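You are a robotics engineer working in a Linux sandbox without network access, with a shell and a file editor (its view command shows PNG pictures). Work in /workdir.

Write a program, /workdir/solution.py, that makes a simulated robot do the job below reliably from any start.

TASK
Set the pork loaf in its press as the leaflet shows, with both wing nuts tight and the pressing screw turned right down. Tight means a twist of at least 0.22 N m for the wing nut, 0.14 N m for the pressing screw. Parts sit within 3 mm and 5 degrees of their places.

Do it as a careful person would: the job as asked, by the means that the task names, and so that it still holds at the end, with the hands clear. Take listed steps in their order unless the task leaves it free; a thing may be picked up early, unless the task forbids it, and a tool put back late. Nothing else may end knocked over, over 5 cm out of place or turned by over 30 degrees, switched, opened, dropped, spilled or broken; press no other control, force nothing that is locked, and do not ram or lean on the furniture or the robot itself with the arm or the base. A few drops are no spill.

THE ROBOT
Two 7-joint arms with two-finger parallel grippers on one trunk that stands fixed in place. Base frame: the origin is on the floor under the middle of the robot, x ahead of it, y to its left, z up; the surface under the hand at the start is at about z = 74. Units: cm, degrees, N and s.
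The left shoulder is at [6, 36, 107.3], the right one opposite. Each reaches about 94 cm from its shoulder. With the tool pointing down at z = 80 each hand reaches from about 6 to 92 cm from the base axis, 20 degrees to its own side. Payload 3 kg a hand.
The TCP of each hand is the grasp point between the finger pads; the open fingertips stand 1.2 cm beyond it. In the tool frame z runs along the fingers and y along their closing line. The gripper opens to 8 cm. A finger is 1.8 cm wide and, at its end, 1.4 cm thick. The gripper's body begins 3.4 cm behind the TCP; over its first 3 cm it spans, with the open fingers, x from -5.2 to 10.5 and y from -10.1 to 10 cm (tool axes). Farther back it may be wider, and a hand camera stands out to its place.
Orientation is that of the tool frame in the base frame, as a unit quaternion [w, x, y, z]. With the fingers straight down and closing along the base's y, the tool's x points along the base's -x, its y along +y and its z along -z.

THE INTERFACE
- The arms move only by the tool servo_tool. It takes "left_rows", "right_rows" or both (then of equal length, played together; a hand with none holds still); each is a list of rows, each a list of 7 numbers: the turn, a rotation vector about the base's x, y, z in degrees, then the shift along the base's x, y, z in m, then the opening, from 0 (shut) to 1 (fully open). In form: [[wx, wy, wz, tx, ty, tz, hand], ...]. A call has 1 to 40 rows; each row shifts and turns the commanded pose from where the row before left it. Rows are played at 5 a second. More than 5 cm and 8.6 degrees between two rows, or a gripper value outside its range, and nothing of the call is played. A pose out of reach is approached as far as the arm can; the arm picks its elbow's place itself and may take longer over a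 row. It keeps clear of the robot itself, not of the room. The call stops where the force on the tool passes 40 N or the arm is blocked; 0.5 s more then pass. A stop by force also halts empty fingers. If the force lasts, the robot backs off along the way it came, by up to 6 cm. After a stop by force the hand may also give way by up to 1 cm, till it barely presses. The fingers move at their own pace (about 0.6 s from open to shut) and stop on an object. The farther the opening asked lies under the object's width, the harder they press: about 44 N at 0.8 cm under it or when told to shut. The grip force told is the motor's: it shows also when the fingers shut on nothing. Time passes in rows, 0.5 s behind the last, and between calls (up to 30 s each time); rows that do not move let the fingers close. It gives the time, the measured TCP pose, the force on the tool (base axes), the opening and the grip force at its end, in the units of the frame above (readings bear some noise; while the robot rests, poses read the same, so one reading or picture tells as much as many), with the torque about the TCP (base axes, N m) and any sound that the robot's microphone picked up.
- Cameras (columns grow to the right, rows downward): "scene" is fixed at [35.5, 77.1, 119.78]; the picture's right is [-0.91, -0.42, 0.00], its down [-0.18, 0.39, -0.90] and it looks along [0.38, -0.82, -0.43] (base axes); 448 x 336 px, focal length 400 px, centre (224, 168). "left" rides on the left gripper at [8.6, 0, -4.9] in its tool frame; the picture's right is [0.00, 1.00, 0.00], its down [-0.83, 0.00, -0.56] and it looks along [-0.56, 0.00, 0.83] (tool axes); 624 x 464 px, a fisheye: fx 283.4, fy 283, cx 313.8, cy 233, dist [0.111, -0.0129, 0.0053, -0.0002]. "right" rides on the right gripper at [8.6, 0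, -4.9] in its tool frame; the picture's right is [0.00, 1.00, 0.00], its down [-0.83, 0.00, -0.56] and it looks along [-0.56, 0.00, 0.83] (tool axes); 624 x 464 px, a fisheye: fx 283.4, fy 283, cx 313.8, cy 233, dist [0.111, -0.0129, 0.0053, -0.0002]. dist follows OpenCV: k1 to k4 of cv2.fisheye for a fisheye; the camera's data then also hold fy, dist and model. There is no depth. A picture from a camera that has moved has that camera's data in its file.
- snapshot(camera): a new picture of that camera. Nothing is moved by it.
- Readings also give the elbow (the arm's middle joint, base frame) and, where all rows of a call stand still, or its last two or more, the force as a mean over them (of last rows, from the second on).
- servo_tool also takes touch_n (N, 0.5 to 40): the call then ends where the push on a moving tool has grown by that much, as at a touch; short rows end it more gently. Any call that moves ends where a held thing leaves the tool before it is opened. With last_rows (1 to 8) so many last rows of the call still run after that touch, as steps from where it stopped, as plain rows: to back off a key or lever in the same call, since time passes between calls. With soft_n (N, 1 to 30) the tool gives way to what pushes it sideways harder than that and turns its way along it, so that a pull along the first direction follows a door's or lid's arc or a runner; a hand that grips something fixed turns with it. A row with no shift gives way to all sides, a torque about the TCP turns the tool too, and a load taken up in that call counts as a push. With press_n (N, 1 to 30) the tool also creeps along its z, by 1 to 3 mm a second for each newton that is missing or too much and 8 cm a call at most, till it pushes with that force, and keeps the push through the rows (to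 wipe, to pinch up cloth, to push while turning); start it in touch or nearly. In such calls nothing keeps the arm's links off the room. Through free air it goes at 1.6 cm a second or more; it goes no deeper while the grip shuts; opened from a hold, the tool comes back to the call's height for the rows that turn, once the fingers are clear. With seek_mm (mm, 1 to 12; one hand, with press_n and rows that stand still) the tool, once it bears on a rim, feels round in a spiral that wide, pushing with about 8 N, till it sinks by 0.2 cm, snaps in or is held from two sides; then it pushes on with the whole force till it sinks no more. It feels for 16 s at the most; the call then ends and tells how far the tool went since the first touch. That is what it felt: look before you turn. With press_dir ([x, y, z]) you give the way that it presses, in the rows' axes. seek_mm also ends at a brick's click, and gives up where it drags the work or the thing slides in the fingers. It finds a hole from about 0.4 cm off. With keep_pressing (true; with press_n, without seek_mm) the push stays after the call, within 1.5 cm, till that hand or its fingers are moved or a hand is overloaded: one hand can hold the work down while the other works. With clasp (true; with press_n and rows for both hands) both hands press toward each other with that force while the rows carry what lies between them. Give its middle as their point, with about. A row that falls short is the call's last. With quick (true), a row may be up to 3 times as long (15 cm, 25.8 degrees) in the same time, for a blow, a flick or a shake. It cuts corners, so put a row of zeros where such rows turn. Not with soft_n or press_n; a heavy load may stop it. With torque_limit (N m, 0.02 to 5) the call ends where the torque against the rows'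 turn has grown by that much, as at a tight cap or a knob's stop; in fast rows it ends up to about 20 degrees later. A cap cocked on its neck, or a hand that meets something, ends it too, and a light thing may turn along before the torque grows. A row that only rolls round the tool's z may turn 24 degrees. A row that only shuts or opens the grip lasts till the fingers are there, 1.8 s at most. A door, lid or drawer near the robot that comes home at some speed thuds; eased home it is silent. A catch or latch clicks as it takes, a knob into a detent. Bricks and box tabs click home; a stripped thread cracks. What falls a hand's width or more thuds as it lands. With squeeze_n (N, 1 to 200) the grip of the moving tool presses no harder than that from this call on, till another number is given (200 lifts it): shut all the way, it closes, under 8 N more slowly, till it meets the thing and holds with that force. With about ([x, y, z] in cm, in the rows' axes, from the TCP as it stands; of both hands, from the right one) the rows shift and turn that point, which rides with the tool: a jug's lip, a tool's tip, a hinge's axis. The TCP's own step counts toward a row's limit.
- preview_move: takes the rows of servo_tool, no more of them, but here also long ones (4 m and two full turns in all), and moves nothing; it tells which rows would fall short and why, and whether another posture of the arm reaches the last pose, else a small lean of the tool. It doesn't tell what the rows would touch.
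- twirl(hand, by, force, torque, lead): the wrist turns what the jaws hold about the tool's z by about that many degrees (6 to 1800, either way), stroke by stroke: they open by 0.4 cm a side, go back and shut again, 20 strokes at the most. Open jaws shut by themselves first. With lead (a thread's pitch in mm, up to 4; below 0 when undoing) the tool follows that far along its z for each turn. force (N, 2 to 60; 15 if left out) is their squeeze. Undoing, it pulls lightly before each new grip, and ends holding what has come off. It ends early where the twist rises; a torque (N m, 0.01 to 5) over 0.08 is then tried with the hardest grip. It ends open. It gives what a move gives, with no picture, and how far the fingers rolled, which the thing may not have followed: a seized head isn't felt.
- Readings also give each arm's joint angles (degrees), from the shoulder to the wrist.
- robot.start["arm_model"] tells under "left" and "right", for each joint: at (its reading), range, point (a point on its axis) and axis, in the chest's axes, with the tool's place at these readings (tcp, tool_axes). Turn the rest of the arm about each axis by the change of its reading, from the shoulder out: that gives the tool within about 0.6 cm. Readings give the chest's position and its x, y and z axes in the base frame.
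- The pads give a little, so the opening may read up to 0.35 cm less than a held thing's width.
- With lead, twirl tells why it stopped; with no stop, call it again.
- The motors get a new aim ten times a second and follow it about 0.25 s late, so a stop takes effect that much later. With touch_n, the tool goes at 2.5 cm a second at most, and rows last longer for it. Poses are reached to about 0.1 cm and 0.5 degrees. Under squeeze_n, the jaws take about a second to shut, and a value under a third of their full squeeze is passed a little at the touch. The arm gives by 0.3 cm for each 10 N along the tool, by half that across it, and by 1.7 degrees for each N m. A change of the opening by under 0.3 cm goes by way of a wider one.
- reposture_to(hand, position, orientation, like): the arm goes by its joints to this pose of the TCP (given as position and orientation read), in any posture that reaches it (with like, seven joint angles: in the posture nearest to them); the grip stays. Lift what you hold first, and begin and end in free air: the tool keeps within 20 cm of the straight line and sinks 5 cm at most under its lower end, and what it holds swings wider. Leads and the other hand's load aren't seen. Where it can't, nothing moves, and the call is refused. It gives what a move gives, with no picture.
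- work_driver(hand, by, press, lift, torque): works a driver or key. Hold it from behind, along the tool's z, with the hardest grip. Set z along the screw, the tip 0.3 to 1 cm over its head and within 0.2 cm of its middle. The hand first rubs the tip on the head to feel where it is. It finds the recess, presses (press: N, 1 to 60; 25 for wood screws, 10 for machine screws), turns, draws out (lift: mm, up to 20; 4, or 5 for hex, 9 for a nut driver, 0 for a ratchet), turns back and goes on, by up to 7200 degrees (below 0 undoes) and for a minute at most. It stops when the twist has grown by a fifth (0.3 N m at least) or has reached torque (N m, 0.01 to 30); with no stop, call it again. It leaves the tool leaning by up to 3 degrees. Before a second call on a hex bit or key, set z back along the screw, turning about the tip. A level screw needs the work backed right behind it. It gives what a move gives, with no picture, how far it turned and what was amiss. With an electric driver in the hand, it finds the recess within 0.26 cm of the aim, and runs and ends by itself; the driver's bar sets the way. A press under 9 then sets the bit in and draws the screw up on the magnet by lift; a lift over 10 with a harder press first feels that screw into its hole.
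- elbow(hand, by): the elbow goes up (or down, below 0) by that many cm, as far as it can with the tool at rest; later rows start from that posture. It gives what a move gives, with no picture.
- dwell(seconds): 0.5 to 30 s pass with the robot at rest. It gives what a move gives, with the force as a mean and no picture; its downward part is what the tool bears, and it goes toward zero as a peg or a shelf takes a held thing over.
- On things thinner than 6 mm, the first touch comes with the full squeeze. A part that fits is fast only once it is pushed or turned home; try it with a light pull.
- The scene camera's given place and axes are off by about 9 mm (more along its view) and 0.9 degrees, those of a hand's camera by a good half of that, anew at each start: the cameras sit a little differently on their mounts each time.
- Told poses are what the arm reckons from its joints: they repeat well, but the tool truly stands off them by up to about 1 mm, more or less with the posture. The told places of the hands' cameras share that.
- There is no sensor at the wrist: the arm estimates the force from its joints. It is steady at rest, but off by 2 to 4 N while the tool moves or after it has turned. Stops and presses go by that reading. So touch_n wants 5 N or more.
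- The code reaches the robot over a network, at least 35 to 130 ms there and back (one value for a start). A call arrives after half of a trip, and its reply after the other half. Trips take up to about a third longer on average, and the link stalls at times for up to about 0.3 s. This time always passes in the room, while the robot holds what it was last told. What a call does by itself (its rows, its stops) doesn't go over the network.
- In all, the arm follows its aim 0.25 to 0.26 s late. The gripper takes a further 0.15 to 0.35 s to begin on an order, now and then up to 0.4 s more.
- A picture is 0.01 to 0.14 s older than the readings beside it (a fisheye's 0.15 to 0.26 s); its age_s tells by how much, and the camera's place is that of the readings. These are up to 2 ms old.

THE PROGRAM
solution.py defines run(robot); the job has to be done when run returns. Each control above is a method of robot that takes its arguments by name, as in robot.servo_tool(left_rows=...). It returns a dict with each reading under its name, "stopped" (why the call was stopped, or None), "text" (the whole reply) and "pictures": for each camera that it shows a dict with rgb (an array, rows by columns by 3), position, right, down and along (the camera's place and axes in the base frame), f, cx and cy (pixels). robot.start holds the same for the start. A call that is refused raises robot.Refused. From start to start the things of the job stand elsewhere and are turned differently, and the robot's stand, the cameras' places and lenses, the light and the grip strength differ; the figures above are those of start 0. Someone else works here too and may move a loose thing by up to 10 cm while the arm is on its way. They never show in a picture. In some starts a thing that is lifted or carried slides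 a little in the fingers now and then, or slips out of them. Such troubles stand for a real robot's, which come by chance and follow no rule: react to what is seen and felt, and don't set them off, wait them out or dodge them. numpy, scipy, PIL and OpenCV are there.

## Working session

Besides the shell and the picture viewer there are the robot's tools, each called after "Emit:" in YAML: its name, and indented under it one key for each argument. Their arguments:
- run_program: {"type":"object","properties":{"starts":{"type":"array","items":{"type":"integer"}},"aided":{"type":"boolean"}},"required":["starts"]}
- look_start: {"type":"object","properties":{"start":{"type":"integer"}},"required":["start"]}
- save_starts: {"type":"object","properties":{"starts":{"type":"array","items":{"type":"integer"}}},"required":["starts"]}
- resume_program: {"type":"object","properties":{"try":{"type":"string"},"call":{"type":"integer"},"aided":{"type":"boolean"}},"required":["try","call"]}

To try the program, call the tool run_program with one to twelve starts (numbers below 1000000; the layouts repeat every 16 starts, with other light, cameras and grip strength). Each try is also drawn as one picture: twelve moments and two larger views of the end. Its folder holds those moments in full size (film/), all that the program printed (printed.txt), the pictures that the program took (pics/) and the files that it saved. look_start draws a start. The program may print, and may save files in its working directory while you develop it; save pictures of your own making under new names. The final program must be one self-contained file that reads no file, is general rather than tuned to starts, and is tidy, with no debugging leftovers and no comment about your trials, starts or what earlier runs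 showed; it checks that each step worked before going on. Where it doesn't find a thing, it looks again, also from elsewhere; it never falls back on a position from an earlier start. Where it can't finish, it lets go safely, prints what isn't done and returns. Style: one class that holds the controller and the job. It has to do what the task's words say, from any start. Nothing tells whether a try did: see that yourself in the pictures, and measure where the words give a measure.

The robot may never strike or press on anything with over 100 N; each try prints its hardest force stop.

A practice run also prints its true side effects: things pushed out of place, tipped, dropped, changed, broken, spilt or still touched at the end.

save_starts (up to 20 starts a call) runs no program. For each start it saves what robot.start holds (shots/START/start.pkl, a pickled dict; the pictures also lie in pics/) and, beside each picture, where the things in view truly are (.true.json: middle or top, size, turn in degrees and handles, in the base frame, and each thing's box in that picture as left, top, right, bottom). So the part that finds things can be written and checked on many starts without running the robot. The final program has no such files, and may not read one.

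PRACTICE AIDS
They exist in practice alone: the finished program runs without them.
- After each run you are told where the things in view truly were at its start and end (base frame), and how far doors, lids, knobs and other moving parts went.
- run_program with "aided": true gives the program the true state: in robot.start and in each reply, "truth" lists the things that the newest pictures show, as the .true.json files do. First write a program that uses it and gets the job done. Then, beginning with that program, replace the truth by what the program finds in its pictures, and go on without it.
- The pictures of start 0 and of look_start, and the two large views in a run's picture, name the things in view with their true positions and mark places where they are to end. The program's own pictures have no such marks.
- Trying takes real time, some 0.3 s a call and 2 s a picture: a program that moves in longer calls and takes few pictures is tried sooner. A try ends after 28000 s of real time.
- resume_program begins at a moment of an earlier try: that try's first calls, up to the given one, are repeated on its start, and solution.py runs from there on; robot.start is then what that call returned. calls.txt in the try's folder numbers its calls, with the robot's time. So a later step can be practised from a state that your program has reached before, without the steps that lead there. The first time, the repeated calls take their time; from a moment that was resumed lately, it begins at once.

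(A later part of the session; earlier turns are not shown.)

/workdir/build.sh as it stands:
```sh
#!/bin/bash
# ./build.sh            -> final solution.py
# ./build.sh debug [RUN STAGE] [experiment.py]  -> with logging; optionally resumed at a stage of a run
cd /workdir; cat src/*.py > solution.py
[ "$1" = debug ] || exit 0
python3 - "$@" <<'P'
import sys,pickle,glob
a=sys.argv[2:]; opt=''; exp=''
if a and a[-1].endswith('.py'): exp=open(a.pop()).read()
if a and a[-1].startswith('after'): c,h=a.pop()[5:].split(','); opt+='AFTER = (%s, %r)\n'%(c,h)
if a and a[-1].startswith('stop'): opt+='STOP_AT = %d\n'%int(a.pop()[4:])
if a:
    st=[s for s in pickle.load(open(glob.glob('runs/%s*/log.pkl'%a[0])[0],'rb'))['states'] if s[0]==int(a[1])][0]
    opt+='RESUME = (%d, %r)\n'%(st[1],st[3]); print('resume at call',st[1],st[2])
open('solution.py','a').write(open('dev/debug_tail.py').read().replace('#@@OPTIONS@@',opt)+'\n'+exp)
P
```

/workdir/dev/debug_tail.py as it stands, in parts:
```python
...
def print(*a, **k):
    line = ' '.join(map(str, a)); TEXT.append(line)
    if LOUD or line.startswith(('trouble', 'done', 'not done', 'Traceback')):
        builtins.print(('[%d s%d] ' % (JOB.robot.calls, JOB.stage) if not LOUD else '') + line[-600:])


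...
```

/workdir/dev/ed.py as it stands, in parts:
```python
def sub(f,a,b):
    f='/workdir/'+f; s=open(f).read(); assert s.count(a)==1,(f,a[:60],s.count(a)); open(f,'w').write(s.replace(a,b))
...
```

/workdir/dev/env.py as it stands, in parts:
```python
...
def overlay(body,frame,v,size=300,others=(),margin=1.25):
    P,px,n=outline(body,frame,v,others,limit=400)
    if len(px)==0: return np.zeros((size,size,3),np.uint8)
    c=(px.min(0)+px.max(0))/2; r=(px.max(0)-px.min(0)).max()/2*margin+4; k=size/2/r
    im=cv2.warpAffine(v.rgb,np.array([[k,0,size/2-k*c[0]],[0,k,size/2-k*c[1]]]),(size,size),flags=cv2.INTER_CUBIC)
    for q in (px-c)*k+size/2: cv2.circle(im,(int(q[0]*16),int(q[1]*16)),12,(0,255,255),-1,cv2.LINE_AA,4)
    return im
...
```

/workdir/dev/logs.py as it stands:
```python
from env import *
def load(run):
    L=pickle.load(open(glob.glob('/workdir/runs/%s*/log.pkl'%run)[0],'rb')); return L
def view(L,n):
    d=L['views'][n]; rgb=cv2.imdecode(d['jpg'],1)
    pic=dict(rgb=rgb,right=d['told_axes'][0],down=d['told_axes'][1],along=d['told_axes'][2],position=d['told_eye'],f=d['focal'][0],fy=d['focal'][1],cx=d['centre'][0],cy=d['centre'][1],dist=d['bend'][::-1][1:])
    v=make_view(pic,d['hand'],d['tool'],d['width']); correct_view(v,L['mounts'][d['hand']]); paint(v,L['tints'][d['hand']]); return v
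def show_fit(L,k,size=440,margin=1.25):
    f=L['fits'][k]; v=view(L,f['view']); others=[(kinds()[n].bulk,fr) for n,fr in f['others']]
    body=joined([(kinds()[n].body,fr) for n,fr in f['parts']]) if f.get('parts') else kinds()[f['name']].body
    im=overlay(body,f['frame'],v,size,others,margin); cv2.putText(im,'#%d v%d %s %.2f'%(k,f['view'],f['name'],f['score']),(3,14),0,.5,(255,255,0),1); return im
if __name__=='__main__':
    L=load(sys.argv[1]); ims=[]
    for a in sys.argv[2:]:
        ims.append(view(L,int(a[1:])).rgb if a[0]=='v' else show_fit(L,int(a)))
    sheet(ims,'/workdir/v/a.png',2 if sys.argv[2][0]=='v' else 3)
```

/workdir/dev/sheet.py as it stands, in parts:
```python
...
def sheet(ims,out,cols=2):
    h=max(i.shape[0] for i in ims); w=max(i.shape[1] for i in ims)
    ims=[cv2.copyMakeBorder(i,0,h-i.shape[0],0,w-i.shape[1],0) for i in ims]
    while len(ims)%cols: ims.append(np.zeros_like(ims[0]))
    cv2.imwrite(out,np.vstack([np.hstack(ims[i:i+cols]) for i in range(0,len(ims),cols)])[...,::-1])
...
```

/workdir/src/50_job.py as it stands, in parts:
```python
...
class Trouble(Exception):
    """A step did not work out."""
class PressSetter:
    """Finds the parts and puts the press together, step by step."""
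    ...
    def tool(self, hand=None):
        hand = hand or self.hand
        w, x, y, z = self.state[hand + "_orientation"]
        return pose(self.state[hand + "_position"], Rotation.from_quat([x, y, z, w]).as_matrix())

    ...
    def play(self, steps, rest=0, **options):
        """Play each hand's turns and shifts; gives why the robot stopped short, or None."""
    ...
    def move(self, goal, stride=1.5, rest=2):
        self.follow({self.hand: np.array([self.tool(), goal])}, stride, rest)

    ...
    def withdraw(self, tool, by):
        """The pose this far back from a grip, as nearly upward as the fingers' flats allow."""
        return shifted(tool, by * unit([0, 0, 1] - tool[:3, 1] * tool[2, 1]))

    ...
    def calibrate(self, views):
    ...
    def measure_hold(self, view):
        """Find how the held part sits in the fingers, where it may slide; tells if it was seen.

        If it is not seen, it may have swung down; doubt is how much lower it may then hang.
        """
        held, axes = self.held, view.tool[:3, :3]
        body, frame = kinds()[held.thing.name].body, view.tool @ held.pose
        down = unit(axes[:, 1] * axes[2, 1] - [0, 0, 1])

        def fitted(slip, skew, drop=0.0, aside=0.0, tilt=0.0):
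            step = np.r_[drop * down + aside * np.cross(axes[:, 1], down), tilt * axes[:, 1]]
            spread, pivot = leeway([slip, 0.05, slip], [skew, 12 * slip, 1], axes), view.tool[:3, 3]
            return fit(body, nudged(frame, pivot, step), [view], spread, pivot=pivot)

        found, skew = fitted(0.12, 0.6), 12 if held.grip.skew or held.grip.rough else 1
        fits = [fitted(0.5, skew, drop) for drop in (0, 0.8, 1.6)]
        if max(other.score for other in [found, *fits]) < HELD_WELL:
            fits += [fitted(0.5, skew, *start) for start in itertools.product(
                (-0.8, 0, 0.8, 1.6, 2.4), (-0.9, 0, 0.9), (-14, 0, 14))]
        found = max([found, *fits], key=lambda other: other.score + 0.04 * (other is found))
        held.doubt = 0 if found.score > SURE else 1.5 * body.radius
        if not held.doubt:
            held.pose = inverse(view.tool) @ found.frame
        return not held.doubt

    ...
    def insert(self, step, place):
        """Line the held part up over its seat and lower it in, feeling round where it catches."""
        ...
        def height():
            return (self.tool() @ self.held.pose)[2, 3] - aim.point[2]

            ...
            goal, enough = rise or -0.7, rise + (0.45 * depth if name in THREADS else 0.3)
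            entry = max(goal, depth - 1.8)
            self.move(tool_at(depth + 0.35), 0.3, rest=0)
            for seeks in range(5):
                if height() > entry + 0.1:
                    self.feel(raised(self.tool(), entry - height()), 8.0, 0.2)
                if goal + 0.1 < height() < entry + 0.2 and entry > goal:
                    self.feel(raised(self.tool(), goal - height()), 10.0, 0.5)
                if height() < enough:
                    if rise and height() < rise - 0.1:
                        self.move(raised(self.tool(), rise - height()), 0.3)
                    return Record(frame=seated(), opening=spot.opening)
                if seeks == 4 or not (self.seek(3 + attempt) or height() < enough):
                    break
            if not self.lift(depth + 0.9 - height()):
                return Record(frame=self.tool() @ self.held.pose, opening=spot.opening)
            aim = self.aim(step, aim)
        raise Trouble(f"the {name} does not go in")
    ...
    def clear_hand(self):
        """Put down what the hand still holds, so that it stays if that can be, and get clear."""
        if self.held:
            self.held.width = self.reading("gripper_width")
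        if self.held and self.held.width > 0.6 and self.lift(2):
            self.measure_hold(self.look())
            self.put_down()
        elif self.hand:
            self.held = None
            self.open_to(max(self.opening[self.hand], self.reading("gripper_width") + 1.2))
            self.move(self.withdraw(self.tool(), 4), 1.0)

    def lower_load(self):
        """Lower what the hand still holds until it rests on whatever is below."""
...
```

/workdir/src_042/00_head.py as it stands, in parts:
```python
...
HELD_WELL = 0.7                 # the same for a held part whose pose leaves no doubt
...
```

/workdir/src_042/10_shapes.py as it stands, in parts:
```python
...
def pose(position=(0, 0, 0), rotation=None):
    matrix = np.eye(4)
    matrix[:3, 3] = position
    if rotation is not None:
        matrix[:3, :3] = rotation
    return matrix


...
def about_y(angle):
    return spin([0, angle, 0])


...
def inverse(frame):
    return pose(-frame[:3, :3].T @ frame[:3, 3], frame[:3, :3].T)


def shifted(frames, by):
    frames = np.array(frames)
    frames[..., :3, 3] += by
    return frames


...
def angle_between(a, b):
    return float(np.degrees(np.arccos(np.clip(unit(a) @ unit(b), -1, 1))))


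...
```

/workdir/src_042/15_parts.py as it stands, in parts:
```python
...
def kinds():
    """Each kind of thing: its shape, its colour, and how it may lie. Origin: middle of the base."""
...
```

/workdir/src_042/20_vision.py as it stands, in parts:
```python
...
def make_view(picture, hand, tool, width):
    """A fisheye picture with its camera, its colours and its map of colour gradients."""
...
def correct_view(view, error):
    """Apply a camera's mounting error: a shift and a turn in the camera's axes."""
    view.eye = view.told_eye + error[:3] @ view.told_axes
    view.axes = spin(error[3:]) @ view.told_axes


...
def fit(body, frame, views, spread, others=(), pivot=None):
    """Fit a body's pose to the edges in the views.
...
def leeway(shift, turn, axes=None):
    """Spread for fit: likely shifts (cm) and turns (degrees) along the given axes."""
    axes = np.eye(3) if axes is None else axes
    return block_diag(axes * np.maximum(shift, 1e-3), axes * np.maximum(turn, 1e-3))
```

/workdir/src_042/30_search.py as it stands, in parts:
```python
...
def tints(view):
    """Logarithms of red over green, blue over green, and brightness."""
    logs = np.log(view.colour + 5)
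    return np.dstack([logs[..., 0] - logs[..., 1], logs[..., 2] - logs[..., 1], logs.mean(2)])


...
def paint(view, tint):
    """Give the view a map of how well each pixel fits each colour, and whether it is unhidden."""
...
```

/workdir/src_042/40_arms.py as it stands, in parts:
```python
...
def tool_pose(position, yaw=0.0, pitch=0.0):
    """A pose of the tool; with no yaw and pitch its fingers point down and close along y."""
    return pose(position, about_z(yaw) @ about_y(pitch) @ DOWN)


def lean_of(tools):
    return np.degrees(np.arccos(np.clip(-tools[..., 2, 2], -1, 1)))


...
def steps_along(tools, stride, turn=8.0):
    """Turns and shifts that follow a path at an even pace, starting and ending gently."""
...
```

View /tmp/m.png

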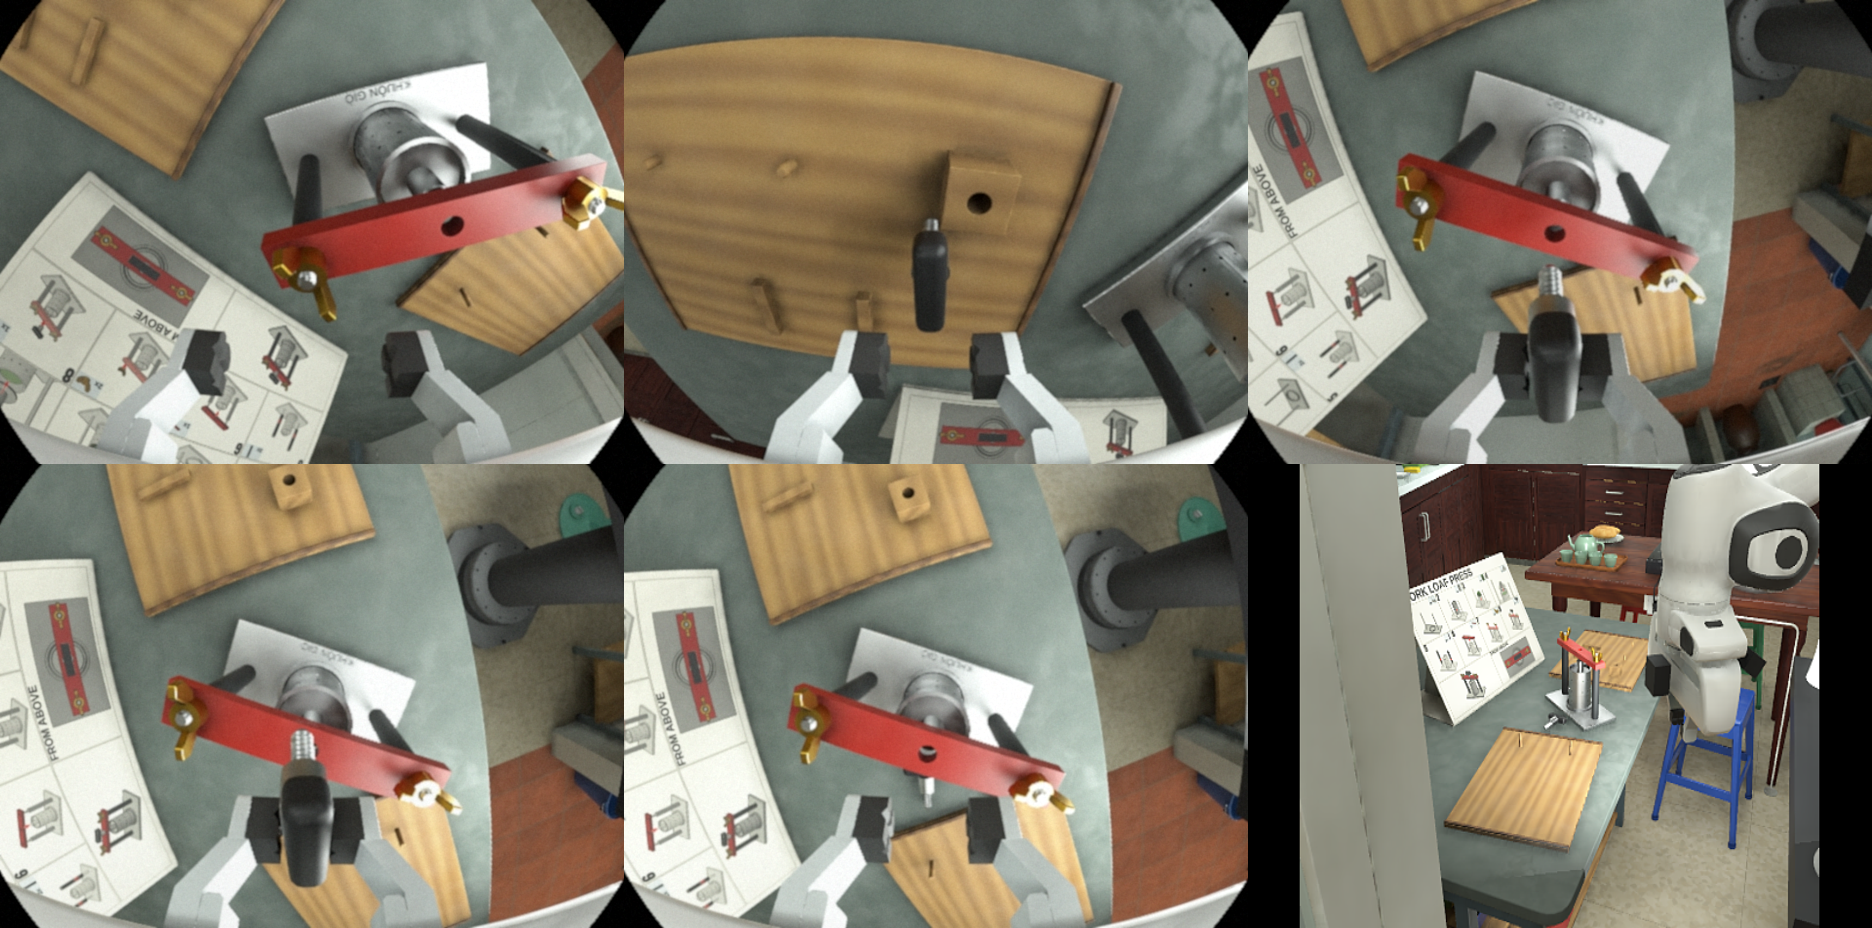

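```bash
cd /workdir/dev && cat > t_hold.py <<'E'
"""refit an in-hand picture of a clean run"""
from logs import *
import json
from PIL import Image
exec(compile(open('/workdir/src/50_job.py').read(),'job','exec'))
d=load('041')['views'][0]; R0=d['tool'][:3,:3]; AX=d['told_axes']@R0; EYE=R0.T@(d['told_eye']-d['tool'][:3,3])
def pic(f,width):
    j=json.load(open(f[:-3]+'json')); j['rgb']=np.array(Image.open(f).convert('RGB')); hand=f.split('_')[-1][:-4]
    R=Rotation.from_matrix(np.array([j['right'],j['down'],j['along']]).T@AX).as_matrix()
    return make_view(j,hand,pose(np.array(j['position'])-R@EYE,R),width)
def job_of(run):
    fs=[f for f in sorted(glob.glob('/workdir/runs/%s/pics/*png'%run)) if '/000_' not in f][:14]
    job=PressSetter(Record(start={})); job.calibrate([pic(f,8.0) for f in fs]); return job
def seen(job,f,w):
    v=pic(f,w); correct_view(v,job.mounts[v.hand]); paint(v,job.tints[v.hand]); return v
if __name__=='__main__':
    job=job_of('042_start61'); body=kinds()['screw'].body; ims=[]
    pickle.dump((job.mounts,job.tints),open('/tmp/c61.pkl','wb'))
    for n in (473,475):
        v=seen(job,'/workdir/runs/042_start61/pics/%d_right.png'%n,1.4); print(n,'tool',v.tool[:3,3].round(2),'z',v.tool[:3,2].round(2),'lean',lean_of(v.tool).round(1))
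        axes=v.tool[:3,:3]
        for tilt in (0,-14,14,-28,28):
            F=v.tool@pose(rotation=about_y(tilt))@inverse(tool_pose((0,0,5.2)))
            r=fit(body,F,[v],leeway([.5,.05,.5],[1,6,1],axes),pivot=v.tool[:3,3]); H=inverse(v.tool)@r.frame
            print('  ',tilt,'%.2f'%r.score,r.count,'tip',H[:3,3].round(2),'tilt %.1f'%np.degrees(np.arcsin(H[0,2])))
            if n==473: ims.append(overlay(body,r.frame,v,400,[],1.25))
    sheet(ims,'/workdir/v/a.png',3)
E
OMP_NUM_THREADS=1 timeout 200 python t_hold.py; cd ..; cat > solution.py <<'E'
def run(robot):
    s = robot.start
    print(s["text"][:1500])
E
```

```text
473 tool [68.99  4.14 96.47] z [ 0.01 -0.   -1.  ] lean 0.4
   0 0.54 108 tip [-0.26 -0.14  5.36] tilt 1.7
   -14 0.38 87 tip [-1.77 -0.03  5.02] tilt 15.6
   14 0.39 106 tip [ 0.72 -0.15  5.11] tilt -13.9
   -28 0.45 66 tip [-2.65  0.03  4.33] tilt 27.6
   28 0.30 111 tip [2.2  0.02 5.16] tilt -25.0
475 tool [68.9   3.79 95.91] z [-0.09 -0.33 -0.94] lean 19.7
   0 0.60 106 tip [-0.4  -0.09  5.45] tilt 2.0
   -14 0.59 107 tip [-0.4  -0.1   5.45] tilt 2.0
   14 0.46 106 tip [ 0.18 -0.12  5.22] tilt -4.4
   -28 0.39 71 tip [-2.32  0.07  5.02] tilt 19.7
   28 0.27 108 tip [1.06 0.05 4.96] tilt -17.0
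```

View /workdir/v/a.png

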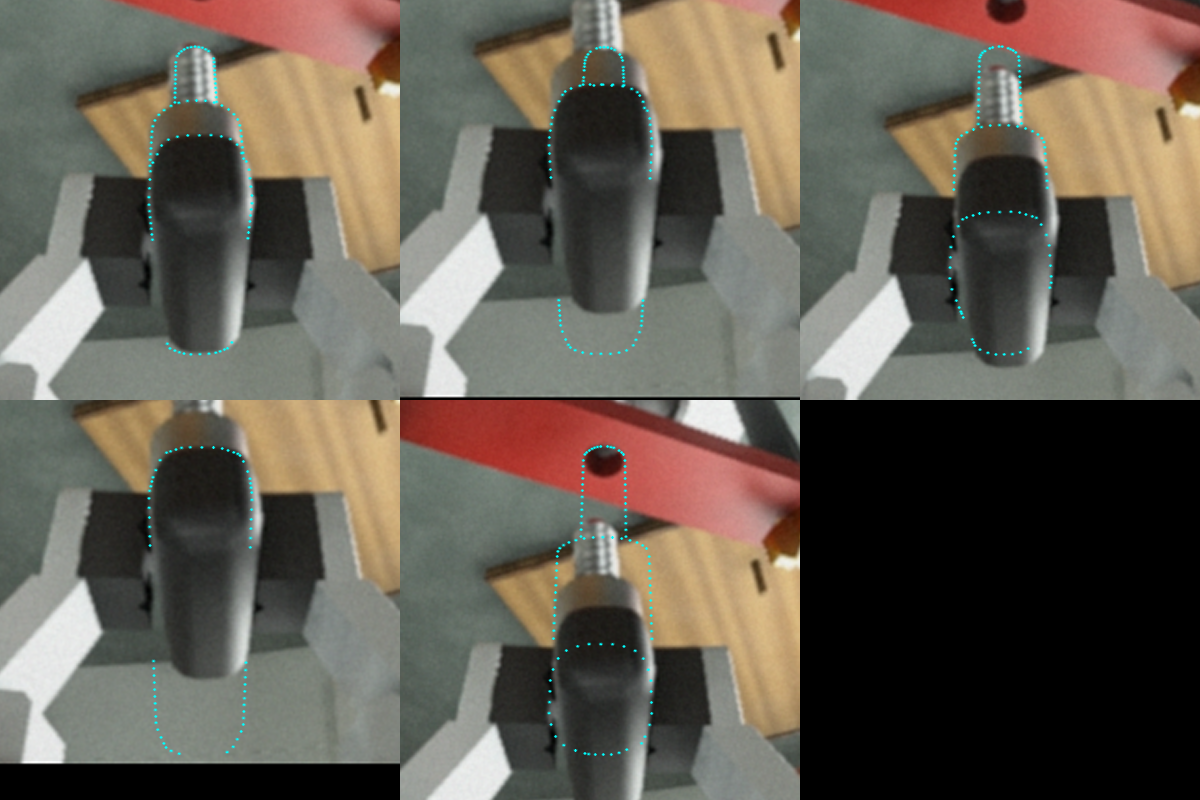

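Emit:
resume_program:
  try: "042_start61"
  call: 440
  aided: true

```text
start 61: the program ran to its end; ended at 860 s after 0 calls; force stops 0; side effects: none; picture: runs/043_start61/film.png
truly, at the start (base frame, cm): press foot middle [76.4, 7.4, 82.0], turned 9.0 degrees; steel mould middle [83.1, 39.5, 79.0], turned -109.0 degrees; wrapped pork loaf middle [69.2, 48.4, 78.7], turned 86.0 degrees; press plunger middle [59.4, 4.8, 75.5], turned 79.0 degrees; cross bar middle [71.9, -39.5, 75.7], turned -89.0 degrees; spacer tube middle [64.3, 23.8, 80.8], turned -84.0 degrees; spacer tube middle [76.2, 25.1, 80.8], turned -84.0 degrees; wing nut middle [55.3, -30.4, 75.1], turned 134.0 degrees; wing nut middle [61.9, -46.1, 75.1], turned -42.0 degrees; pressing screw middle [67.9, -17.9, 77.8], turned 6.0 degrees; bamboo board middle [69.1, 34.9, 75.9], turned -84.0 degrees; bamboo board middle [71.0, -26.0, 75.7], turned -90.0 degrees
truly, at the end (base frame, cm): press foot middle [69.1, 4.0, 82.0], turned -36.0 degrees; steel mould middle [69.0, 4.0, 79.7], turned -176.0 degrees; wrapped pork loaf middle [69.1, 4.0, 79.1], turned 48.0 degrees; press plunger middle [69.0, 4.0, 84.5], turned 38.0 degrees; cross bar middle [69.1, 4.0, 87.8], turned -37.0 degrees; spacer tube middle [63.5, 8.1, 81.2], turned -89.0 degrees; spacer tube middle [74.7, -0.2, 81.2], turned -27.0 degrees; wing nut middle [63.4, 8.1, 89.5], turned 144.0 degrees; wing nut middle [74.7, -0.2, 89.5], turned -109.0 degrees; pressing screw middle [73.0, 13.4, 74.9], turned 164.0 degrees; leaflet middle [101.7, 0.3, 87.3], turned -100.0 degrees; bamboo board middle [71.0, -26.0, 75.7], turned -90.0 degrees; bamboo board middle [69.1, 34.9, 75.9], turned -84.0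 degrees
t: 859.6
left_position: [36.06, 56.04, 104.02]
left_orientation: [-0.002, -0.289, 0.957, -0.002]
left_wrist_force: [0.6, -0.8, -2.0]
left_wrist_torque: [0.37, 0.02, 0.01]
left_gripper_width: 2.68
left_grasp_force: 0.0
left_joint angles: [-15.0, -32.9, -18.3, 153.8, -11.4, 58.5, 9.2]
left_elbow: [-4.9, 35.79, 138.12]
right_position: [68.26, 3.26, 98.96]
right_orientation: [-0.139, -0.574, 0.799, -0.111]
right_wrist_force: [-0.8, -1.6, 0.6]
right_wrist_torque: [0.1, -0.16, -0.04]
right_gripper_width: 5.04
right_grasp_force: 0.1
right_joint angles: [37.4, 67.0, -5.2, 22.5, -8.5, 106.3, -38.0]
right_elbow: [32.09, -17.01, 112.11]
right hand out of reach, approached as far as the arm can: row 4 (row 4: the arm is stretched; short by 0.9 cm and 0.0 degrees)
right joints allow a turn about the tool's z of: [160.0, -170.0]
chest position: [0.03, -0.01, 107.29]
chest axes: [[1.0, 0.0, -0.0002], [0.0, 1.0, 0.0], [0.0002, 0.0, 1.0]]
```

```bash
cd /workdir && cp solution_042.py solution.py
```

```text
(no output)
```

```bash
cd /workdir && python - <<'E'
import re,glob,collections,numpy as np
D=collections.defaultdict(list)
for f in glob.glob('runs/02[5-9]*/log.txt')+glob.glob('runs/03*/log.txt')+glob.glob('runs/04*/log.txt'):
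    for m in re.finditer(r'letgo (\w+) part \[([^\]]*)\] seat \[([^\]]*)\]',open(f).read()):
        a,b=(np.array(x.split(),float) for x in m.groups()[1:])
        if b[2]>75.1 and (m[1] not in('nut','screw') or b[2]>85): D[m[1]].append(a[2]-b[2])
for k,v in D.items(): print(k,len(v),np.sort(v)[:5].round(2))
E
cd dev; cat > /tmp/t.py <<'E'
import sys; sys.path.insert(0,'/workdir/dev')
from t_hold import *
job=PressSetter(Record(start={})); job.mounts,job.tints=pickle.load(open('/tmp/c61.pkl','rb'))
import t_hold
real=t_hold.fit
def run(v,name,hold,tag):
    out=[]
    def spy(*a,**k):
        r=real(*a,**k); out.append(r); return r
    t_hold.fit=spy
    job.held=Record(thing=Record(name=name),pose=hold,grip=Record(skew=0,rough=False),doubt=0); job.measure_hold(v)
    d=lambda F:'d%.1f t%.0f'%(np.linalg.norm((inverse(v.tool)@F-hold)[:3,3]),angle_between((inverse(v.tool)@F)[:3,2],hold[:3,2]))
    print(tag,name,'first %.2f n%d |'%(out[0].score,out[0].count),' | '.join('%.2f n%d %s'%(r.score,r.count,d(r.frame)) for r in sorted(out,key=lambda r:-r.score)[:4]),'=>',d(v.tool@job.held.pose))
run(seen(job,'/workdir/runs/042_start61/pics/473_right.png',1.4),'screw',inverse(tool_pose((0,0,5.2))),'61')
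for f in sorted(glob.glob('/workdir/runs/02[6-9]*/log.txt')):
    L=None
    for m in re.finditer(r'SLID#(\d+) v(\d+) hold (\w+) .* d\[([^\]]*)\]',open(f).read()):
        L=L or pickle.load(open(f[:-3]+'pkl','rb')); v=view(L,int(m[2])); H=inverse(v.tool)@L['fits'][int(m[1])]['frame']
        run(v,m[3],shifted(H,-np.array(m[4].split(),float)),f[14:25])
E
sed -i '1a import re' /tmp/t.py; OMP_NUM_THREADS=1 timeout 100 python /tmp/t.py
```

```text
loaf 25 [-0.05  0.09  0.12  0.6   3.31]
plunger 17 [-0.05 -0.04 -0.01 -0.01 -0.01]
bar 18 [-0.08 -0.05 -0.03 -0.02  0.01]
nut 37 [-0.18 -0.1  -0.03 -0.01  0.  ]
screw 16 [-0.37 -0.33 -0.14 -0.11 -0.1 ]
mould 15 [0.08 0.09 0.1  0.11 0.11]
tube 17 [0.87 0.91 0.91 0.93 0.93]
61 screw first 0.50 n110 | 0.57 n105 d0.7 t2 | 0.57 n105 d0.7 t2 | 0.57 n107 d0.6 t2 | 0.56 n55 d2.9 t22 => d0.7 t2
028_start34 bar first 0.83 n149 | 0.84 n149 d0.5 t0 | 0.84 n149 d0.5 t0 | 0.84 n149 d0.5 t0 | 0.83 n149 d0.5 t0 => d0.5 t0
028_start34 screw first 0.45 n102 | 0.73 n114 d0.3 t11 | 0.65 n115 d0.3 t10 | 0.65 n119 d0.1 t10 | 0.63 n77 d1.4 t0 => d0.3 t11
028_start34 screw first 0.38 n98 | 0.79 n111 d1.1 t0 | 0.70 n109 d0.9 t0 | 0.52 n111 d0.9 t2 | 0.38 n98 d0.2 t1 => d1.1 t0
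028_start36 nut first 0.62 n86 | 0.68 n97 d0.1 t8 | 0.67 n86 d0.5 t0 | 0.67 n86 d0.5 t0 | 0.67 n87 d0.5 t0 => d0.1 t8
028_start44 screw first 0.59 n129 | 0.60 n114 d0.4 t0 | 0.60 n125 d0.2 t1 | 0.60 n132 d0.1 t2 | 0.59 n107 d0.9 t2 => d0.1 t1
028_start45 plunger first 0.42 n96 | 0.72 n96 d0.6 t0 | 0.71 n96 d0.6 t0 | 0.71 n96 d0.6 t0 | 0.42 n96 d0.2 t3 => d0.6 t0
```

```bash
cd /workdir && python - <<'E'
import sys; sys.path.insert(0,'dev')
from ed import *
sub(J,'''        found, skew = fitted(0.12, 0.6), 12 if held.grip.skew or held.grip.rough else 1
        fits = [fitted(0.5, skew, drop) for drop in (0, 0.8, 1.6)]
        if max(other.score for other in [found, *fits]) < HELD_WELL:
''','''        def merit(found):               # a pose that hides many of its edges explains less
            return found.score * np.sqrt(min(1, (found.count + 1) / (unmoved.count + 1)))

        unmoved, skew = fitted(0.12, 0.6), 12 if held.grip.skew or held.grip.rough else 1
        fits = [unmoved, *(fitted(0.5, skew, drop) for drop in (0, 0.8, 1.6))]
        if max(map(merit, fits)) < HELD_WELL:
''')
sub(J,'''        found = max([found, *fits], key=lambda other: other.score + 0.04 * (other is found))
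''','''        found = max(fits, key=lambda found: merit(found) + 0.04 * (found is unmoved))
''')
sub(J,'''                if height() < enough:
                    if rise and''','''                if height() < -0.6:
                    raise Trouble(f"the {name} has gone past its seat without meeting it")
                if height() < enough:
                    if rise and''')
sub(J,'''            self.move(self.withdraw(self.tool(), 4), 1.0)

    def lower_load''','''            path = np.array([self.tool(), self.withdraw(self.tool(), 4)])
            self.play({self.hand: steps_along(path, 1.0)}, rest=2)      # as far as the arm reaches

    def lower_load''')
E
./build.sh; awk 'length>100' solution.py | wc -l; python -c "import ast;ast.parse(open('solution.py').read())"; grep -n "count=" src/20_vision.py | head -3; cd dev; OMP_NUM_THREADS=1 timeout 100 python /tmp/t.py | sed 's/|.*=>/=>/'; cd ..; rm -rf src_044; cp -r src src_044; cp solution.py solution_044.py; grep -n "print(\|open(" solution.py
```

```text
0
108:def edge_peaks(view, pixels, normals, reach, count=6):
169:        return Record(frame=frame, score=0.0, count=0)
179:            return Record(frame=frame, score=0.0, count=0)
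61 screw first 0.50 n110 => d0.6 t2
028_start34 bar first 0.83 n149 => d0.5 t0
028_start34 screw first 0.45 n102 => d0.3 t11
028_start34 screw first 0.38 n98 => d1.1 t0
028_start36 nut first 0.62 n86 => d0.1 t8
028_start44 screw first 0.59 n129 => d0.1 t1
028_start45 plunger first 0.42 n96 => d0.6 t0
2085:                print("trouble:", trouble)
2100:                print("trouble:", trouble)
2101:        print("not done:", "; ".join(label for label, *_ in jobs))
2115:        print("done: the loaf is in the press, and the nuts and the screw are tight")
```

Emit:
run_program:
  starts: [64,65,68,69,70,71,72,74,77,78]

```text
start 64: the program ran to its end; ended at 1176 s after 586 calls; force stops 0; side effects: none; picture: runs/044_start64/film.png
truly, at the start (base frame, cm): press foot middle [63.9, -1.8, 82.0], turned 24.0 degrees; steel mould middle [75.9, 24.0, 79.3], turned 18.0 degrees; wrapped pork loaf middle [80.3, 35.5, 78.7], turned -158.0 degrees; press plunger middle [56.0, 35.2, 75.9], turned 47.0 degrees; cross bar middle [72.0, -24.6, 75.4], turned 90.0 degrees; spacer tube middle [64.5, 17.9, 80.8], turned -90.0 degrees; spacer tube middle [76.4, 18.0, 80.8], turned -90.0 degrees; wing nut middle [55.6, -27.4, 75.1], turned 36.0 degrees; wing nut middle [71.8, -37.3, 75.9], turned -168.0 degrees; pressing screw middle [63.4, -13.5, 75.4], turned 152.0 degrees; bamboo board middle [70.4, 28.5, 75.9], turned -90.0 degrees; bamboo board middle [71.0, -31.0, 75.7], turned -90.0 degrees
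truly, at the end (base frame, cm): press foot middle [62.9, 0.2, 82.0], turned 29.0 degrees; steel mould middle [63.0, 0.3, 79.7], turned -142.0 degrees; press plunger middle [62.9, 0.3, 84.5], turned -134.0 degrees; cross bar middle [63.0, 0.2, 87.8], turned 28.0 degrees; spacer tube middle [56.8, -3.1, 81.2], turned -103.0 degrees; spacer tube middle [69.1, 3.5, 81.2], turned -102.0 degrees; wing nut middle [69.1, 3.5, 89.5], turned -54.0 degrees; wing nut middle [56.8, -3.1, 89.5], turned 126.0 degrees; pressing screw middle [63.0, 0.2, 89.0], turned -171.0 degrees; bamboo board middle [70.4, 28.5, 75.9], turned -90.0 degrees; bamboo board middle [71.0, -31.0, 75.7], turned -90.0 degrees
done: the loaf is in the press, and the nuts and the screw are tight

start 65: the program ran to its end; ended at 1152 s after 578 calls; force stops 0; side effects: none; picture: runs/044_start65/film.png
truly, at the start (base frame, cm): press foot middle [75.3, -6.9, 82.0], turned 40.0 degrees; steel mould middle [76.2, 18.2, 79.3], turned -112.0 degrees; wrapped pork loaf middle [86.4, 29.4, 78.7], turned 55.0 degrees; press plunger middle [75.7, 32.9, 76.3], turned 6.0 degrees; cross bar middle [84.1, -32.8, 76.2], turned 41.0 degrees; spacer tube middle [70.0, 11.5, 80.8], turned -90.0 degrees; spacer tube middle [82.0, 11.5, 80.8], turned -90.0 degrees; wing nut middle [67.3, -40.5, 75.9], turned 151.0 degrees; wing nut middle [62.6, -47.4, 75.1], turned 165.0 degrees; pressing screw middle [70.2, -32.4, 77.8], turned 177.0 degrees; bamboo board middle [77.7, -37.9, 75.7], turned -89.0 degrees
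truly, at the end (base frame, cm): press foot middle [67.6, -5.7, 82.0], turned 54.0 degrees; steel mould middle [67.6, -5.8, 79.7], turned -113.0 degrees; press plunger middle [67.6, -5.8, 84.5], turned -29.0 degrees; cross bar middle [67.6, -5.8, 87.8], turned 54.0 degrees; spacer tube middle [63.5, -11.5, 81.2], turned -108.0 degrees; spacer tube middle [71.7, -0.1, 81.2], turned -68.0 degrees; wing nut middle [63.5, -11.4, 89.5], turned 110.0 degrees; wing nut middle [71.7, -0.1, 89.5], turned 118.0 degrees; pressing screw middle [67.6, -5.8, 89.0], turned -103.0 degrees
trouble: the arm was stopped: stopped in row 9 (left hand): the held thing left the tool; the commanded pose is now the measured one
done: the loaf is in the press, and the nuts and the screw are tight

start 68: the program ran to its end; ended at 1374 s after 745 calls; force stops 0; side effects: none; picture: runs/044_start68/film.png
truly, at the start (base frame, cm): press foot middle [69.3, 17.2, 82.0], turned -176.0 degrees; steel mould middle [80.2, 47.4, 79.3], turned 38.0 degrees; wrapped pork loaf middle [71.2, 51.5, 78.7], turned -174.0 degrees; press plunger middle [58.5, 36.0, 76.3], turned -179.0 degrees; cross bar middle [58.0, -29.2, 75.2], turned 102.0 degrees; spacer tube middle [64.4, 34.6, 80.8], turned -84.0 degrees; spacer tube middle [76.3, 35.7, 80.8], turned -84.0 degrees; wing nut middle [59.3, 7.7, 75.1], turned -141.0 degrees; wing nut middle [67.4, -25.0, 75.9], turned 17.0 degrees; pressing screw middle [72.8, 2.7, 78.2], turned 168.0 degrees; bamboo board middle [72.8, -13.5, 75.7], turned -94.0 degrees
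truly, at the end (base frame, cm): press foot middle [62.6, 15.0, 82.0], turned 156.0 degrees; steel mould middle [62.6, 14.9, 79.7], turned 24.0 degrees; press plunger middle [62.6, 14.9, 84.5], turned -83.0 degrees; cross bar middle [62.6, 15.0, 87.8], turned 156.0 degrees; spacer tube middle [69.0, 12.2, 81.2], turned -107.0 degrees; spacer tube middle [56.2, 17.9, 81.2], turned -107.0 degrees; wing nut middle [69.0, 12.2, 89.5], turned 99.0 degrees; wing nut middle [56.2, 17.9, 89.5], turned -42.0 degrees; pressing screw middle [62.6, 15.0, 89.0], turned 116.0 degrees
trouble: things near the foot are not where they were
done: the loaf is in the press, and the nuts and the screw are tight

start 69: the program ran to its end; ended at 2055 s after 1052 calls; force stops 0; side effects: none; picture: runs/044_start69/film.png
truly, at the start (base frame, cm): press foot middle [74.1, -2.0, 82.0], turned 40.0 degrees; steel mould middle [57.6, 1.1, 78.5], turned -147.0 degrees; wrapped pork loaf middle [72.8, 39.7, 78.7], turned 90.0 degrees; press plunger middle [84.7, 31.9, 76.1], turned 171.0 degrees; cross bar middle [85.7, -34.1, 75.5], turned -40.0 degrees; spacer tube middle [63.5, 17.3, 80.8], turned -96.0 degrees; spacer tube middle [75.4, 16.1, 80.8], turned -96.0 degrees; wing nut middle [68.8, -34.1, 75.9], turned -121.0 degrees; wing nut middle [73.2, -45.6, 76.0], turned -98.0 degrees; pressing screw middle [58.6, -25.9, 77.0], turned 151.0 degrees; bamboo board middle [70.5, 27.2, 75.9], turned -96.0 degrees; bamboo board middle [71.4, -31.0, 75.7], turned -93.0 degrees
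truly, at the end (base frame, cm): press foot middle [68.3, -3.2, 82.0], turned 35.0 degrees; steel mould middle [68.2, -3.1, 79.7], turned -155.0 degrees; press plunger middle [68.2, -3.2, 84.5], turned 86.0 degrees; cross bar middle [68.4, -3.1, 87.8], turned -145.0 degrees; spacer tube middle [74.0, 0.9, 81.2], turned -96.0 degrees; spacer tube middle [62.6, -7.2, 81.2], turned -117.0 degrees; wing nut middle [62.6, -7.2, 89.5], turned 131.0 degrees; wing nut middle [74.0, 0.9, 89.5], turned -31.0 degrees; pressing screw middle [68.4, -3.1, 89.0], turned -103.0 degrees; bamboo board middle [70.5, 27.2, 75.9], turned -96.0 degrees; bamboo board middle [71.4, -31.0, 75.7], turned -93.0 degrees
trouble: the arm was stopped: stopped in row 13 (left hand): the held thing left the tool; the commanded pose is now the measured one
trouble: things near the plunger are not where they were
trouble: the arm was stopped: stopped in row 20 (right hand): the held thing left the tool; the commanded pose is now the measured one
trouble: no nut was seen that a hand could take
trouble: things near the nut are not where they were
trouble: the fingers did not get hold of the nut
trouble: the fingers did not get hold of the nut
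trouble: the fingers did not get hold of the nut
trouble: the fingers did not get hold of the nut
done: the loaf is in the press, and the nuts and the screw are tight

start 70: the program ran to its end; ended at 1059 s after 534 calls; force stops 0; side effects: none; picture: runs/044_start70/film.png
truly, at the start (base frame, cm): press foot middle [79.8, 8.9, 82.0], turned 95.0 degrees; steel mould middle [56.5, 25.6, 79.0], turned 165.0 degrees; wrapped pork loaf middle [75.9, 39.6, 78.7], turned 81.0 degrees; press plunger middle [82.8, 28.5, 76.3], turned -90.0 degrees; cross bar middle [60.8, -39.8, 74.6], turned -19.0 degrees; spacer tube middle [65.0, 26.5, 80.8], turned -90.0 degrees; spacer tube middle [77.0, 26.5, 80.8], turned -90.0 degrees; wing nut middle [62.5, -15.2, 75.9], turned 142.0 degrees; wing nut middle [54.9, -29.1, 75.1], turned -63.0 degrees; pressing screw middle [63.9, -0.1, 77.0], turned -23.0 degrees; bamboo board middle [71.0, -21.0, 75.7], turned -90.0 degrees; bamboo board middle [71.0, 37.0, 75.9], turned -90.0 degrees
truly, at the end (base frame, cm): press foot middle [68.2, 9.1, 82.0], turned 109.0 degrees; steel mould middle [68.2, 9.1, 79.7], turned 103.0 degrees; press plunger middle [68.1, 9.1, 84.5], turned -102.0 degrees; cross bar middle [68.2, 9.2, 87.8], turned -72.0 degrees; spacer tube middle [65.9, 15.8, 81.2], turned -88.0 degrees; spacer tube middle [70.4, 2.5, 81.2], turned -109.0 degrees; wing nut middle [70.5, 2.5, 89.5], turned 130.0 degrees; wing nut middle [66.0, 15.7, 89.5], turned 47.0 degrees; pressing screw middle [68.2, 9.2, 89.0], turned -13.0 degrees; bamboo board middle [71.0, -21.0, 75.7], turned -90.0 degrees; bamboo board middle [71.0, 37.0, 75.9], turned -90.0 degrees
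trouble: things near the foot are not where they were
done: the loaf is in the press, and the nuts and the screw are tight

start 71: the program ran to its end; ended at 1115 s after 549 calls; force stops 0; side effects: none; picture: runs/044_start71/film.png
truly, at the start (base frame, cm): press foot middle [66.9, -7.5, 82.0], turned 140.0 degrees; steel mould middle [88.2, 27.7, 79.0], turned 82.0 degrees; wrapped pork loaf middle [74.0, 20.4, 78.7], turned 86.0 degrees; press plunger middle [86.6, -6.3, 75.5], turned -153.0 degrees; cross bar middle [84.3, -45.6, 76.1], turned -83.0 degrees; spacer tube middle [66.7, 13.0, 80.8], turned -94.0 degrees; spacer tube middle [78.7, 12.2, 80.8], turned -94.0 degrees; wing nut middle [75.9, -41.5, 75.9], turned -109.0 degrees; wing nut middle [66.2, -49.1, 75.9], turned 163.0 degrees; pressing screw middle [67.6, -24.8, 77.8], turned -151.0 degrees; bamboo board middle [73.3, 23.1, 75.9], turned -94.0 degrees; bamboo board middle [76.9, -37.3, 75.7], turned -86.0 degrees
truly, at the end (base frame, cm): press foot middle [68.5, -3.0, 82.0], turned 155.0 degrees; steel mould middle [68.6, -2.9, 79.7], turned 129.0 degrees; press plunger middle [68.7, -2.9, 84.5], turned 123.0 degrees; cross bar middle [68.6, -2.9, 87.8], turned -25.0 degrees; spacer tube middle [74.9, -5.9, 81.2], turned -77.0 degrees; spacer tube middle [62.2, 0.0, 81.2], turned -103.0 degrees; wing nut middle [62.2, 0.0, 89.5], turned -57.0 degrees; wing nut middle [74.8, -6.0, 89.5], turned 110.0 degrees; pressing screw middle [68.6, -2.9, 89.0], turned -104.0 degrees; bamboo board middle [73.3, 23.1, 75.9], turned -94.0 degrees
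trouble: things near the foot are not where they were
done: the loaf is in the press, and the nuts and the screw are tight

start 72: the program ran to its end; ended at 1724 s after 851 calls; force stops 0; side effects: none; picture: runs/044_start72/film.png
truly, at the start (base frame, cm): press foot middle [75.1, 9.1, 82.0], turned -87.0 degrees; steel mould middle [63.7, 17.3, 78.5], turned -180.0 degrees; wrapped pork loaf middle [82.3, 50.8, 78.7], turned 74.0 degrees; press plunger middle [59.8, 4.0, 75.5], turned -37.0 degrees; cross bar middle [53.7, -16.9, 75.3], turned 81.0 degrees; spacer tube middle [63.0, 28.7, 80.8], turned -95.0 degrees; spacer tube middle [74.9, 27.6, 80.8], turned -95.0 degrees; wing nut middle [64.1, -24.6, 75.9], turned -83.0 degrees; wing nut middle [60.0, -28.6, 75.9], turned -157.0 degrees; pressing screw middle [65.7, -18.9, 77.8], turned -167.0 degrees; bamboo board middle [70.1, -23.9, 75.7], turned -83.0 degrees; bamboo board middle [69.9, 38.6, 75.9], turned -95.0 degrees
truly, at the end (base frame, cm): press foot middle [70.4, 5.4, 82.0], turned -79.0 degrees; steel mould middle [70.5, 5.4, 79.7], turned -159.0 degrees; press plunger middle [70.5, 5.5, 84.5], turned -64.0 degrees; cross bar middle [70.5, 5.4, 87.8], turned 101.0 degrees; spacer tube middle [69.1, 12.3, 81.2], turned -109.0 degrees; spacer tube middle [71.7, -1.4, 81.2], turned -111.0 degrees; wing nut middle [69.1, 12.3, 89.5], turned -130.0 degrees; wing nut middle [71.7, -1.5, 89.5], turned 122.0 degrees; pressing screw middle [70.5, 5.4, 89.0], turned -129.0 degrees; bamboo board middle [70.1, -23.9, 75.7], turned -83.0 degrees; bamboo board middle [69.9, 38.6, 75.9], turned -95.0 degrees
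trouble: things near the foot are not where they were
trouble: the arm was stopped: stopped in row 11 (right hand): the held thing left the tool; the commanded pose is now the measured one
trouble: the hand met something on its way down to the plunger
trouble: the arm was stopped: stopped in row 8 (right hand): the held thing left the tool; the commanded pose is now the measured one
trouble: the hand met something on its way down to the plunger
trouble: the hand met something on its way down to the plunger
trouble: the hand met something on its way down to the plunger
trouble: the hand met something on its way down to the plunger
trouble: the hand met something on its way down to the plunger
done: the loaf is in the press, and the nuts and the screw are tight

start 74: the program ran to its end; ended at 1163 s after 540 calls; force stops 0; side effects: none; picture: runs/044_start74/film.png
truly, at the start (base frame, cm): press foot middle [73.9, 1.1, 82.0], turned -23.0 degrees; steel mould middle [55.2, 26.4, 78.5], turned -44.0 degrees; wrapped pork loaf middle [67.0, 33.4, 78.7], turned 61.0 degrees; press plunger middle [56.0, 7.9, 75.5], turned 48.0 degrees; cross bar middle [75.9, -44.0, 75.8], turned -102.0 degrees; spacer tube middle [67.1, 20.7, 80.8], turned -87.0 degrees; spacer tube middle [79.0, 21.3, 80.8], turned -87.0 degrees; wing nut middle [66.4, -38.1, 75.9], turned -21.0 degrees; wing nut middle [60.7, -43.3, 75.9], turned 116.0 degrees; pressing screw middle [59.6, -31.5, 77.8], turned -157.0 degrees; bamboo board middle [69.9, -29.9, 75.7], turned -84.0 degrees; bamboo board middle [72.5, 31.5, 75.9], turned -87.0 degrees
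truly, at the end (base frame, cm): press foot middle [65.7, -0.5, 82.0], turned -5.0 degrees; steel mould middle [65.7, -0.5, 79.7], turned -130.0 degrees; press plunger middle [65.6, -0.4, 84.5], turned -69.0 degrees; cross bar middle [65.7, -0.5, 87.8], turned 175.0 degrees; spacer tube middle [72.6, -1.1, 81.2], turned -125.0 degrees; spacer tube middle [58.7, 0.1, 81.2], turned -119.0 degrees; wing nut middle [58.7, 0.1, 89.5], turned 141.0 degrees; wing nut middle [72.6, -1.1, 89.5], turned 36.0 degrees; pressing screw middle [65.7, -0.5, 89.0], turned -105.0 degrees; bamboo board middle [69.9, -29.9, 75.7], turned -84.0 degrees; bamboo board middle [72.5, 31.5, 75.9], turned -87.0 degrees
done: the loaf is in the press, and the nuts and the screw are tight

start 77: the program ran to its end; ended at 1319 s after 657 calls; force stops 0; side effects: none; picture: runs/044_start77/film.png
truly, at the start (base frame, cm): press foot middle [76.4, 7.4, 82.0], turned 9.0 degrees; steel mould middle [83.1, 39.5, 79.0], turned -109.0 degrees; wrapped pork loaf middle [69.2, 48.4, 78.7], turned 86.0 degrees; press plunger middle [59.4, 4.8, 75.5], turned 79.0 degrees; cross bar middle [71.9, -39.5, 75.7], turned -89.0 degrees; spacer tube middle [64.3, 23.8, 80.8], turned -84.0 degrees; spacer tube middle [76.2, 25.1, 80.8], turned -84.0 degrees; wing nut middle [55.3, -30.4, 75.1], turned 134.0 degrees; wing nut middle [61.9, -46.1, 75.1], turned -42.0 degrees; pressing screw middle [67.9, -17.9, 77.8], turned 6.0 degrees; bamboo board middle [71.0, -26.0, 75.7], turned -90.0 degrees; bamboo board middle [69.1, 34.9, 75.9], turned -84.0 degrees
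truly, at the end (base frame, cm): press foot middle [68.8, 3.6, 82.0], turned -39.0 degrees; steel mould middle [68.7, 3.6, 79.7], turned -67.0 degrees; press plunger middle [68.7, 3.6, 84.5], turned 25.0 degrees; cross bar middle [68.8, 3.6, 87.8], turned -40.0 degrees; spacer tube middle [74.2, -0.8, 81.2], turned -30.0 degrees; spacer tube middle [63.4, 8.1, 81.2], turned -97.0 degrees; wing nut middle [63.3, 8.1, 89.5], turned 134.0 degrees; wing nut middle [74.2, -0.8, 89.5], turned -63.0 degrees; pressing screw middle [68.8, 3.6, 89.0], turned 79.0 degrees; bamboo board middle [69.1, 34.9, 75.9], turned -84.0 degrees; bamboo board middle [71.0, -26.0, 75.7], turned -90.0 degrees
trouble: things near the foot are not where they were
trouble: the arm was stopped: stopped in row 21 (left hand): the held thing left the tool; the commanded pose is now the measured one
trouble: the arm was stopped: stopped in row 10 (right hand): the held thing left the tool; the commanded pose is now the measured one
done: the loaf is in the press, and the nuts and the screw are tight

start 78: the program ran to its end; ended at 1212 s after 610 calls; force stops 1, the hardest at 40 N; side effects: none; picture: runs/044_start78/film.png
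truly, at the start (base frame, cm): press foot middle [77.2, 8.0, 82.0], turned 87.0 degrees; steel mould middle [76.7, 47.0, 79.3], turned -60.0 degrees; wrapped pork loaf middle [90.0, 36.8, 76.4], turned -89.0 degrees; press plunger middle [57.2, 44.5, 76.0], turned 165.0 degrees; cross bar middle [71.4, -27.5, 75.9], turned 95.0 degrees; spacer tube middle [63.9, 28.4, 80.8], turned -94.0 degrees; spacer tube middle [75.9, 27.5, 80.8], turned -94.0 degrees; wing nut middle [74.0, -14.9, 75.9], turned -82.0 degrees; wing nut middle [57.8, -23.2, 75.9], turned -65.0 degrees; pressing screw middle [67.1, -8.4, 77.8], turned 50.0 degrees; bamboo board middle [70.1, -21.8, 75.7], turned -100.0 degrees; bamboo board middle [70.7, 38.4, 75.9], turned -94.0 degrees
truly, at the end (base frame, cm): press foot middle [67.9, 6.9, 82.0], turned 130.0 degrees; steel mould middle [67.9, 6.8, 79.7], turned -117.0 degrees; press plunger middle [67.9, 6.9, 84.5], turned -43.0 degrees; cross bar middle [68.0, 6.9, 87.8], turned 130.0 degrees; spacer tube middle [72.4, 1.5, 81.2], turned -114.0 degrees; spacer tube middle [63.5, 12.2, 81.2], turned -116.0 degrees; wing nut middle [63.4, 12.2, 89.5], turned -40.0 degrees; wing nut middle [72.4, 1.5, 89.5], turned -67.0 degrees; pressing screw middle [68.0, 6.9, 89.0], turned 78.0 degrees; bamboo board middle [70.1, -21.6, 75.7], turned -100.0 degrees; bamboo board middle [70.7, 38.4, 75.9], turned -94.0 degrees
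trouble: things near the loaf are not where they were
trouble: the fingers did not get hold of the bar
done: the loaf is in the press, and the nuts and the screw are tight
```

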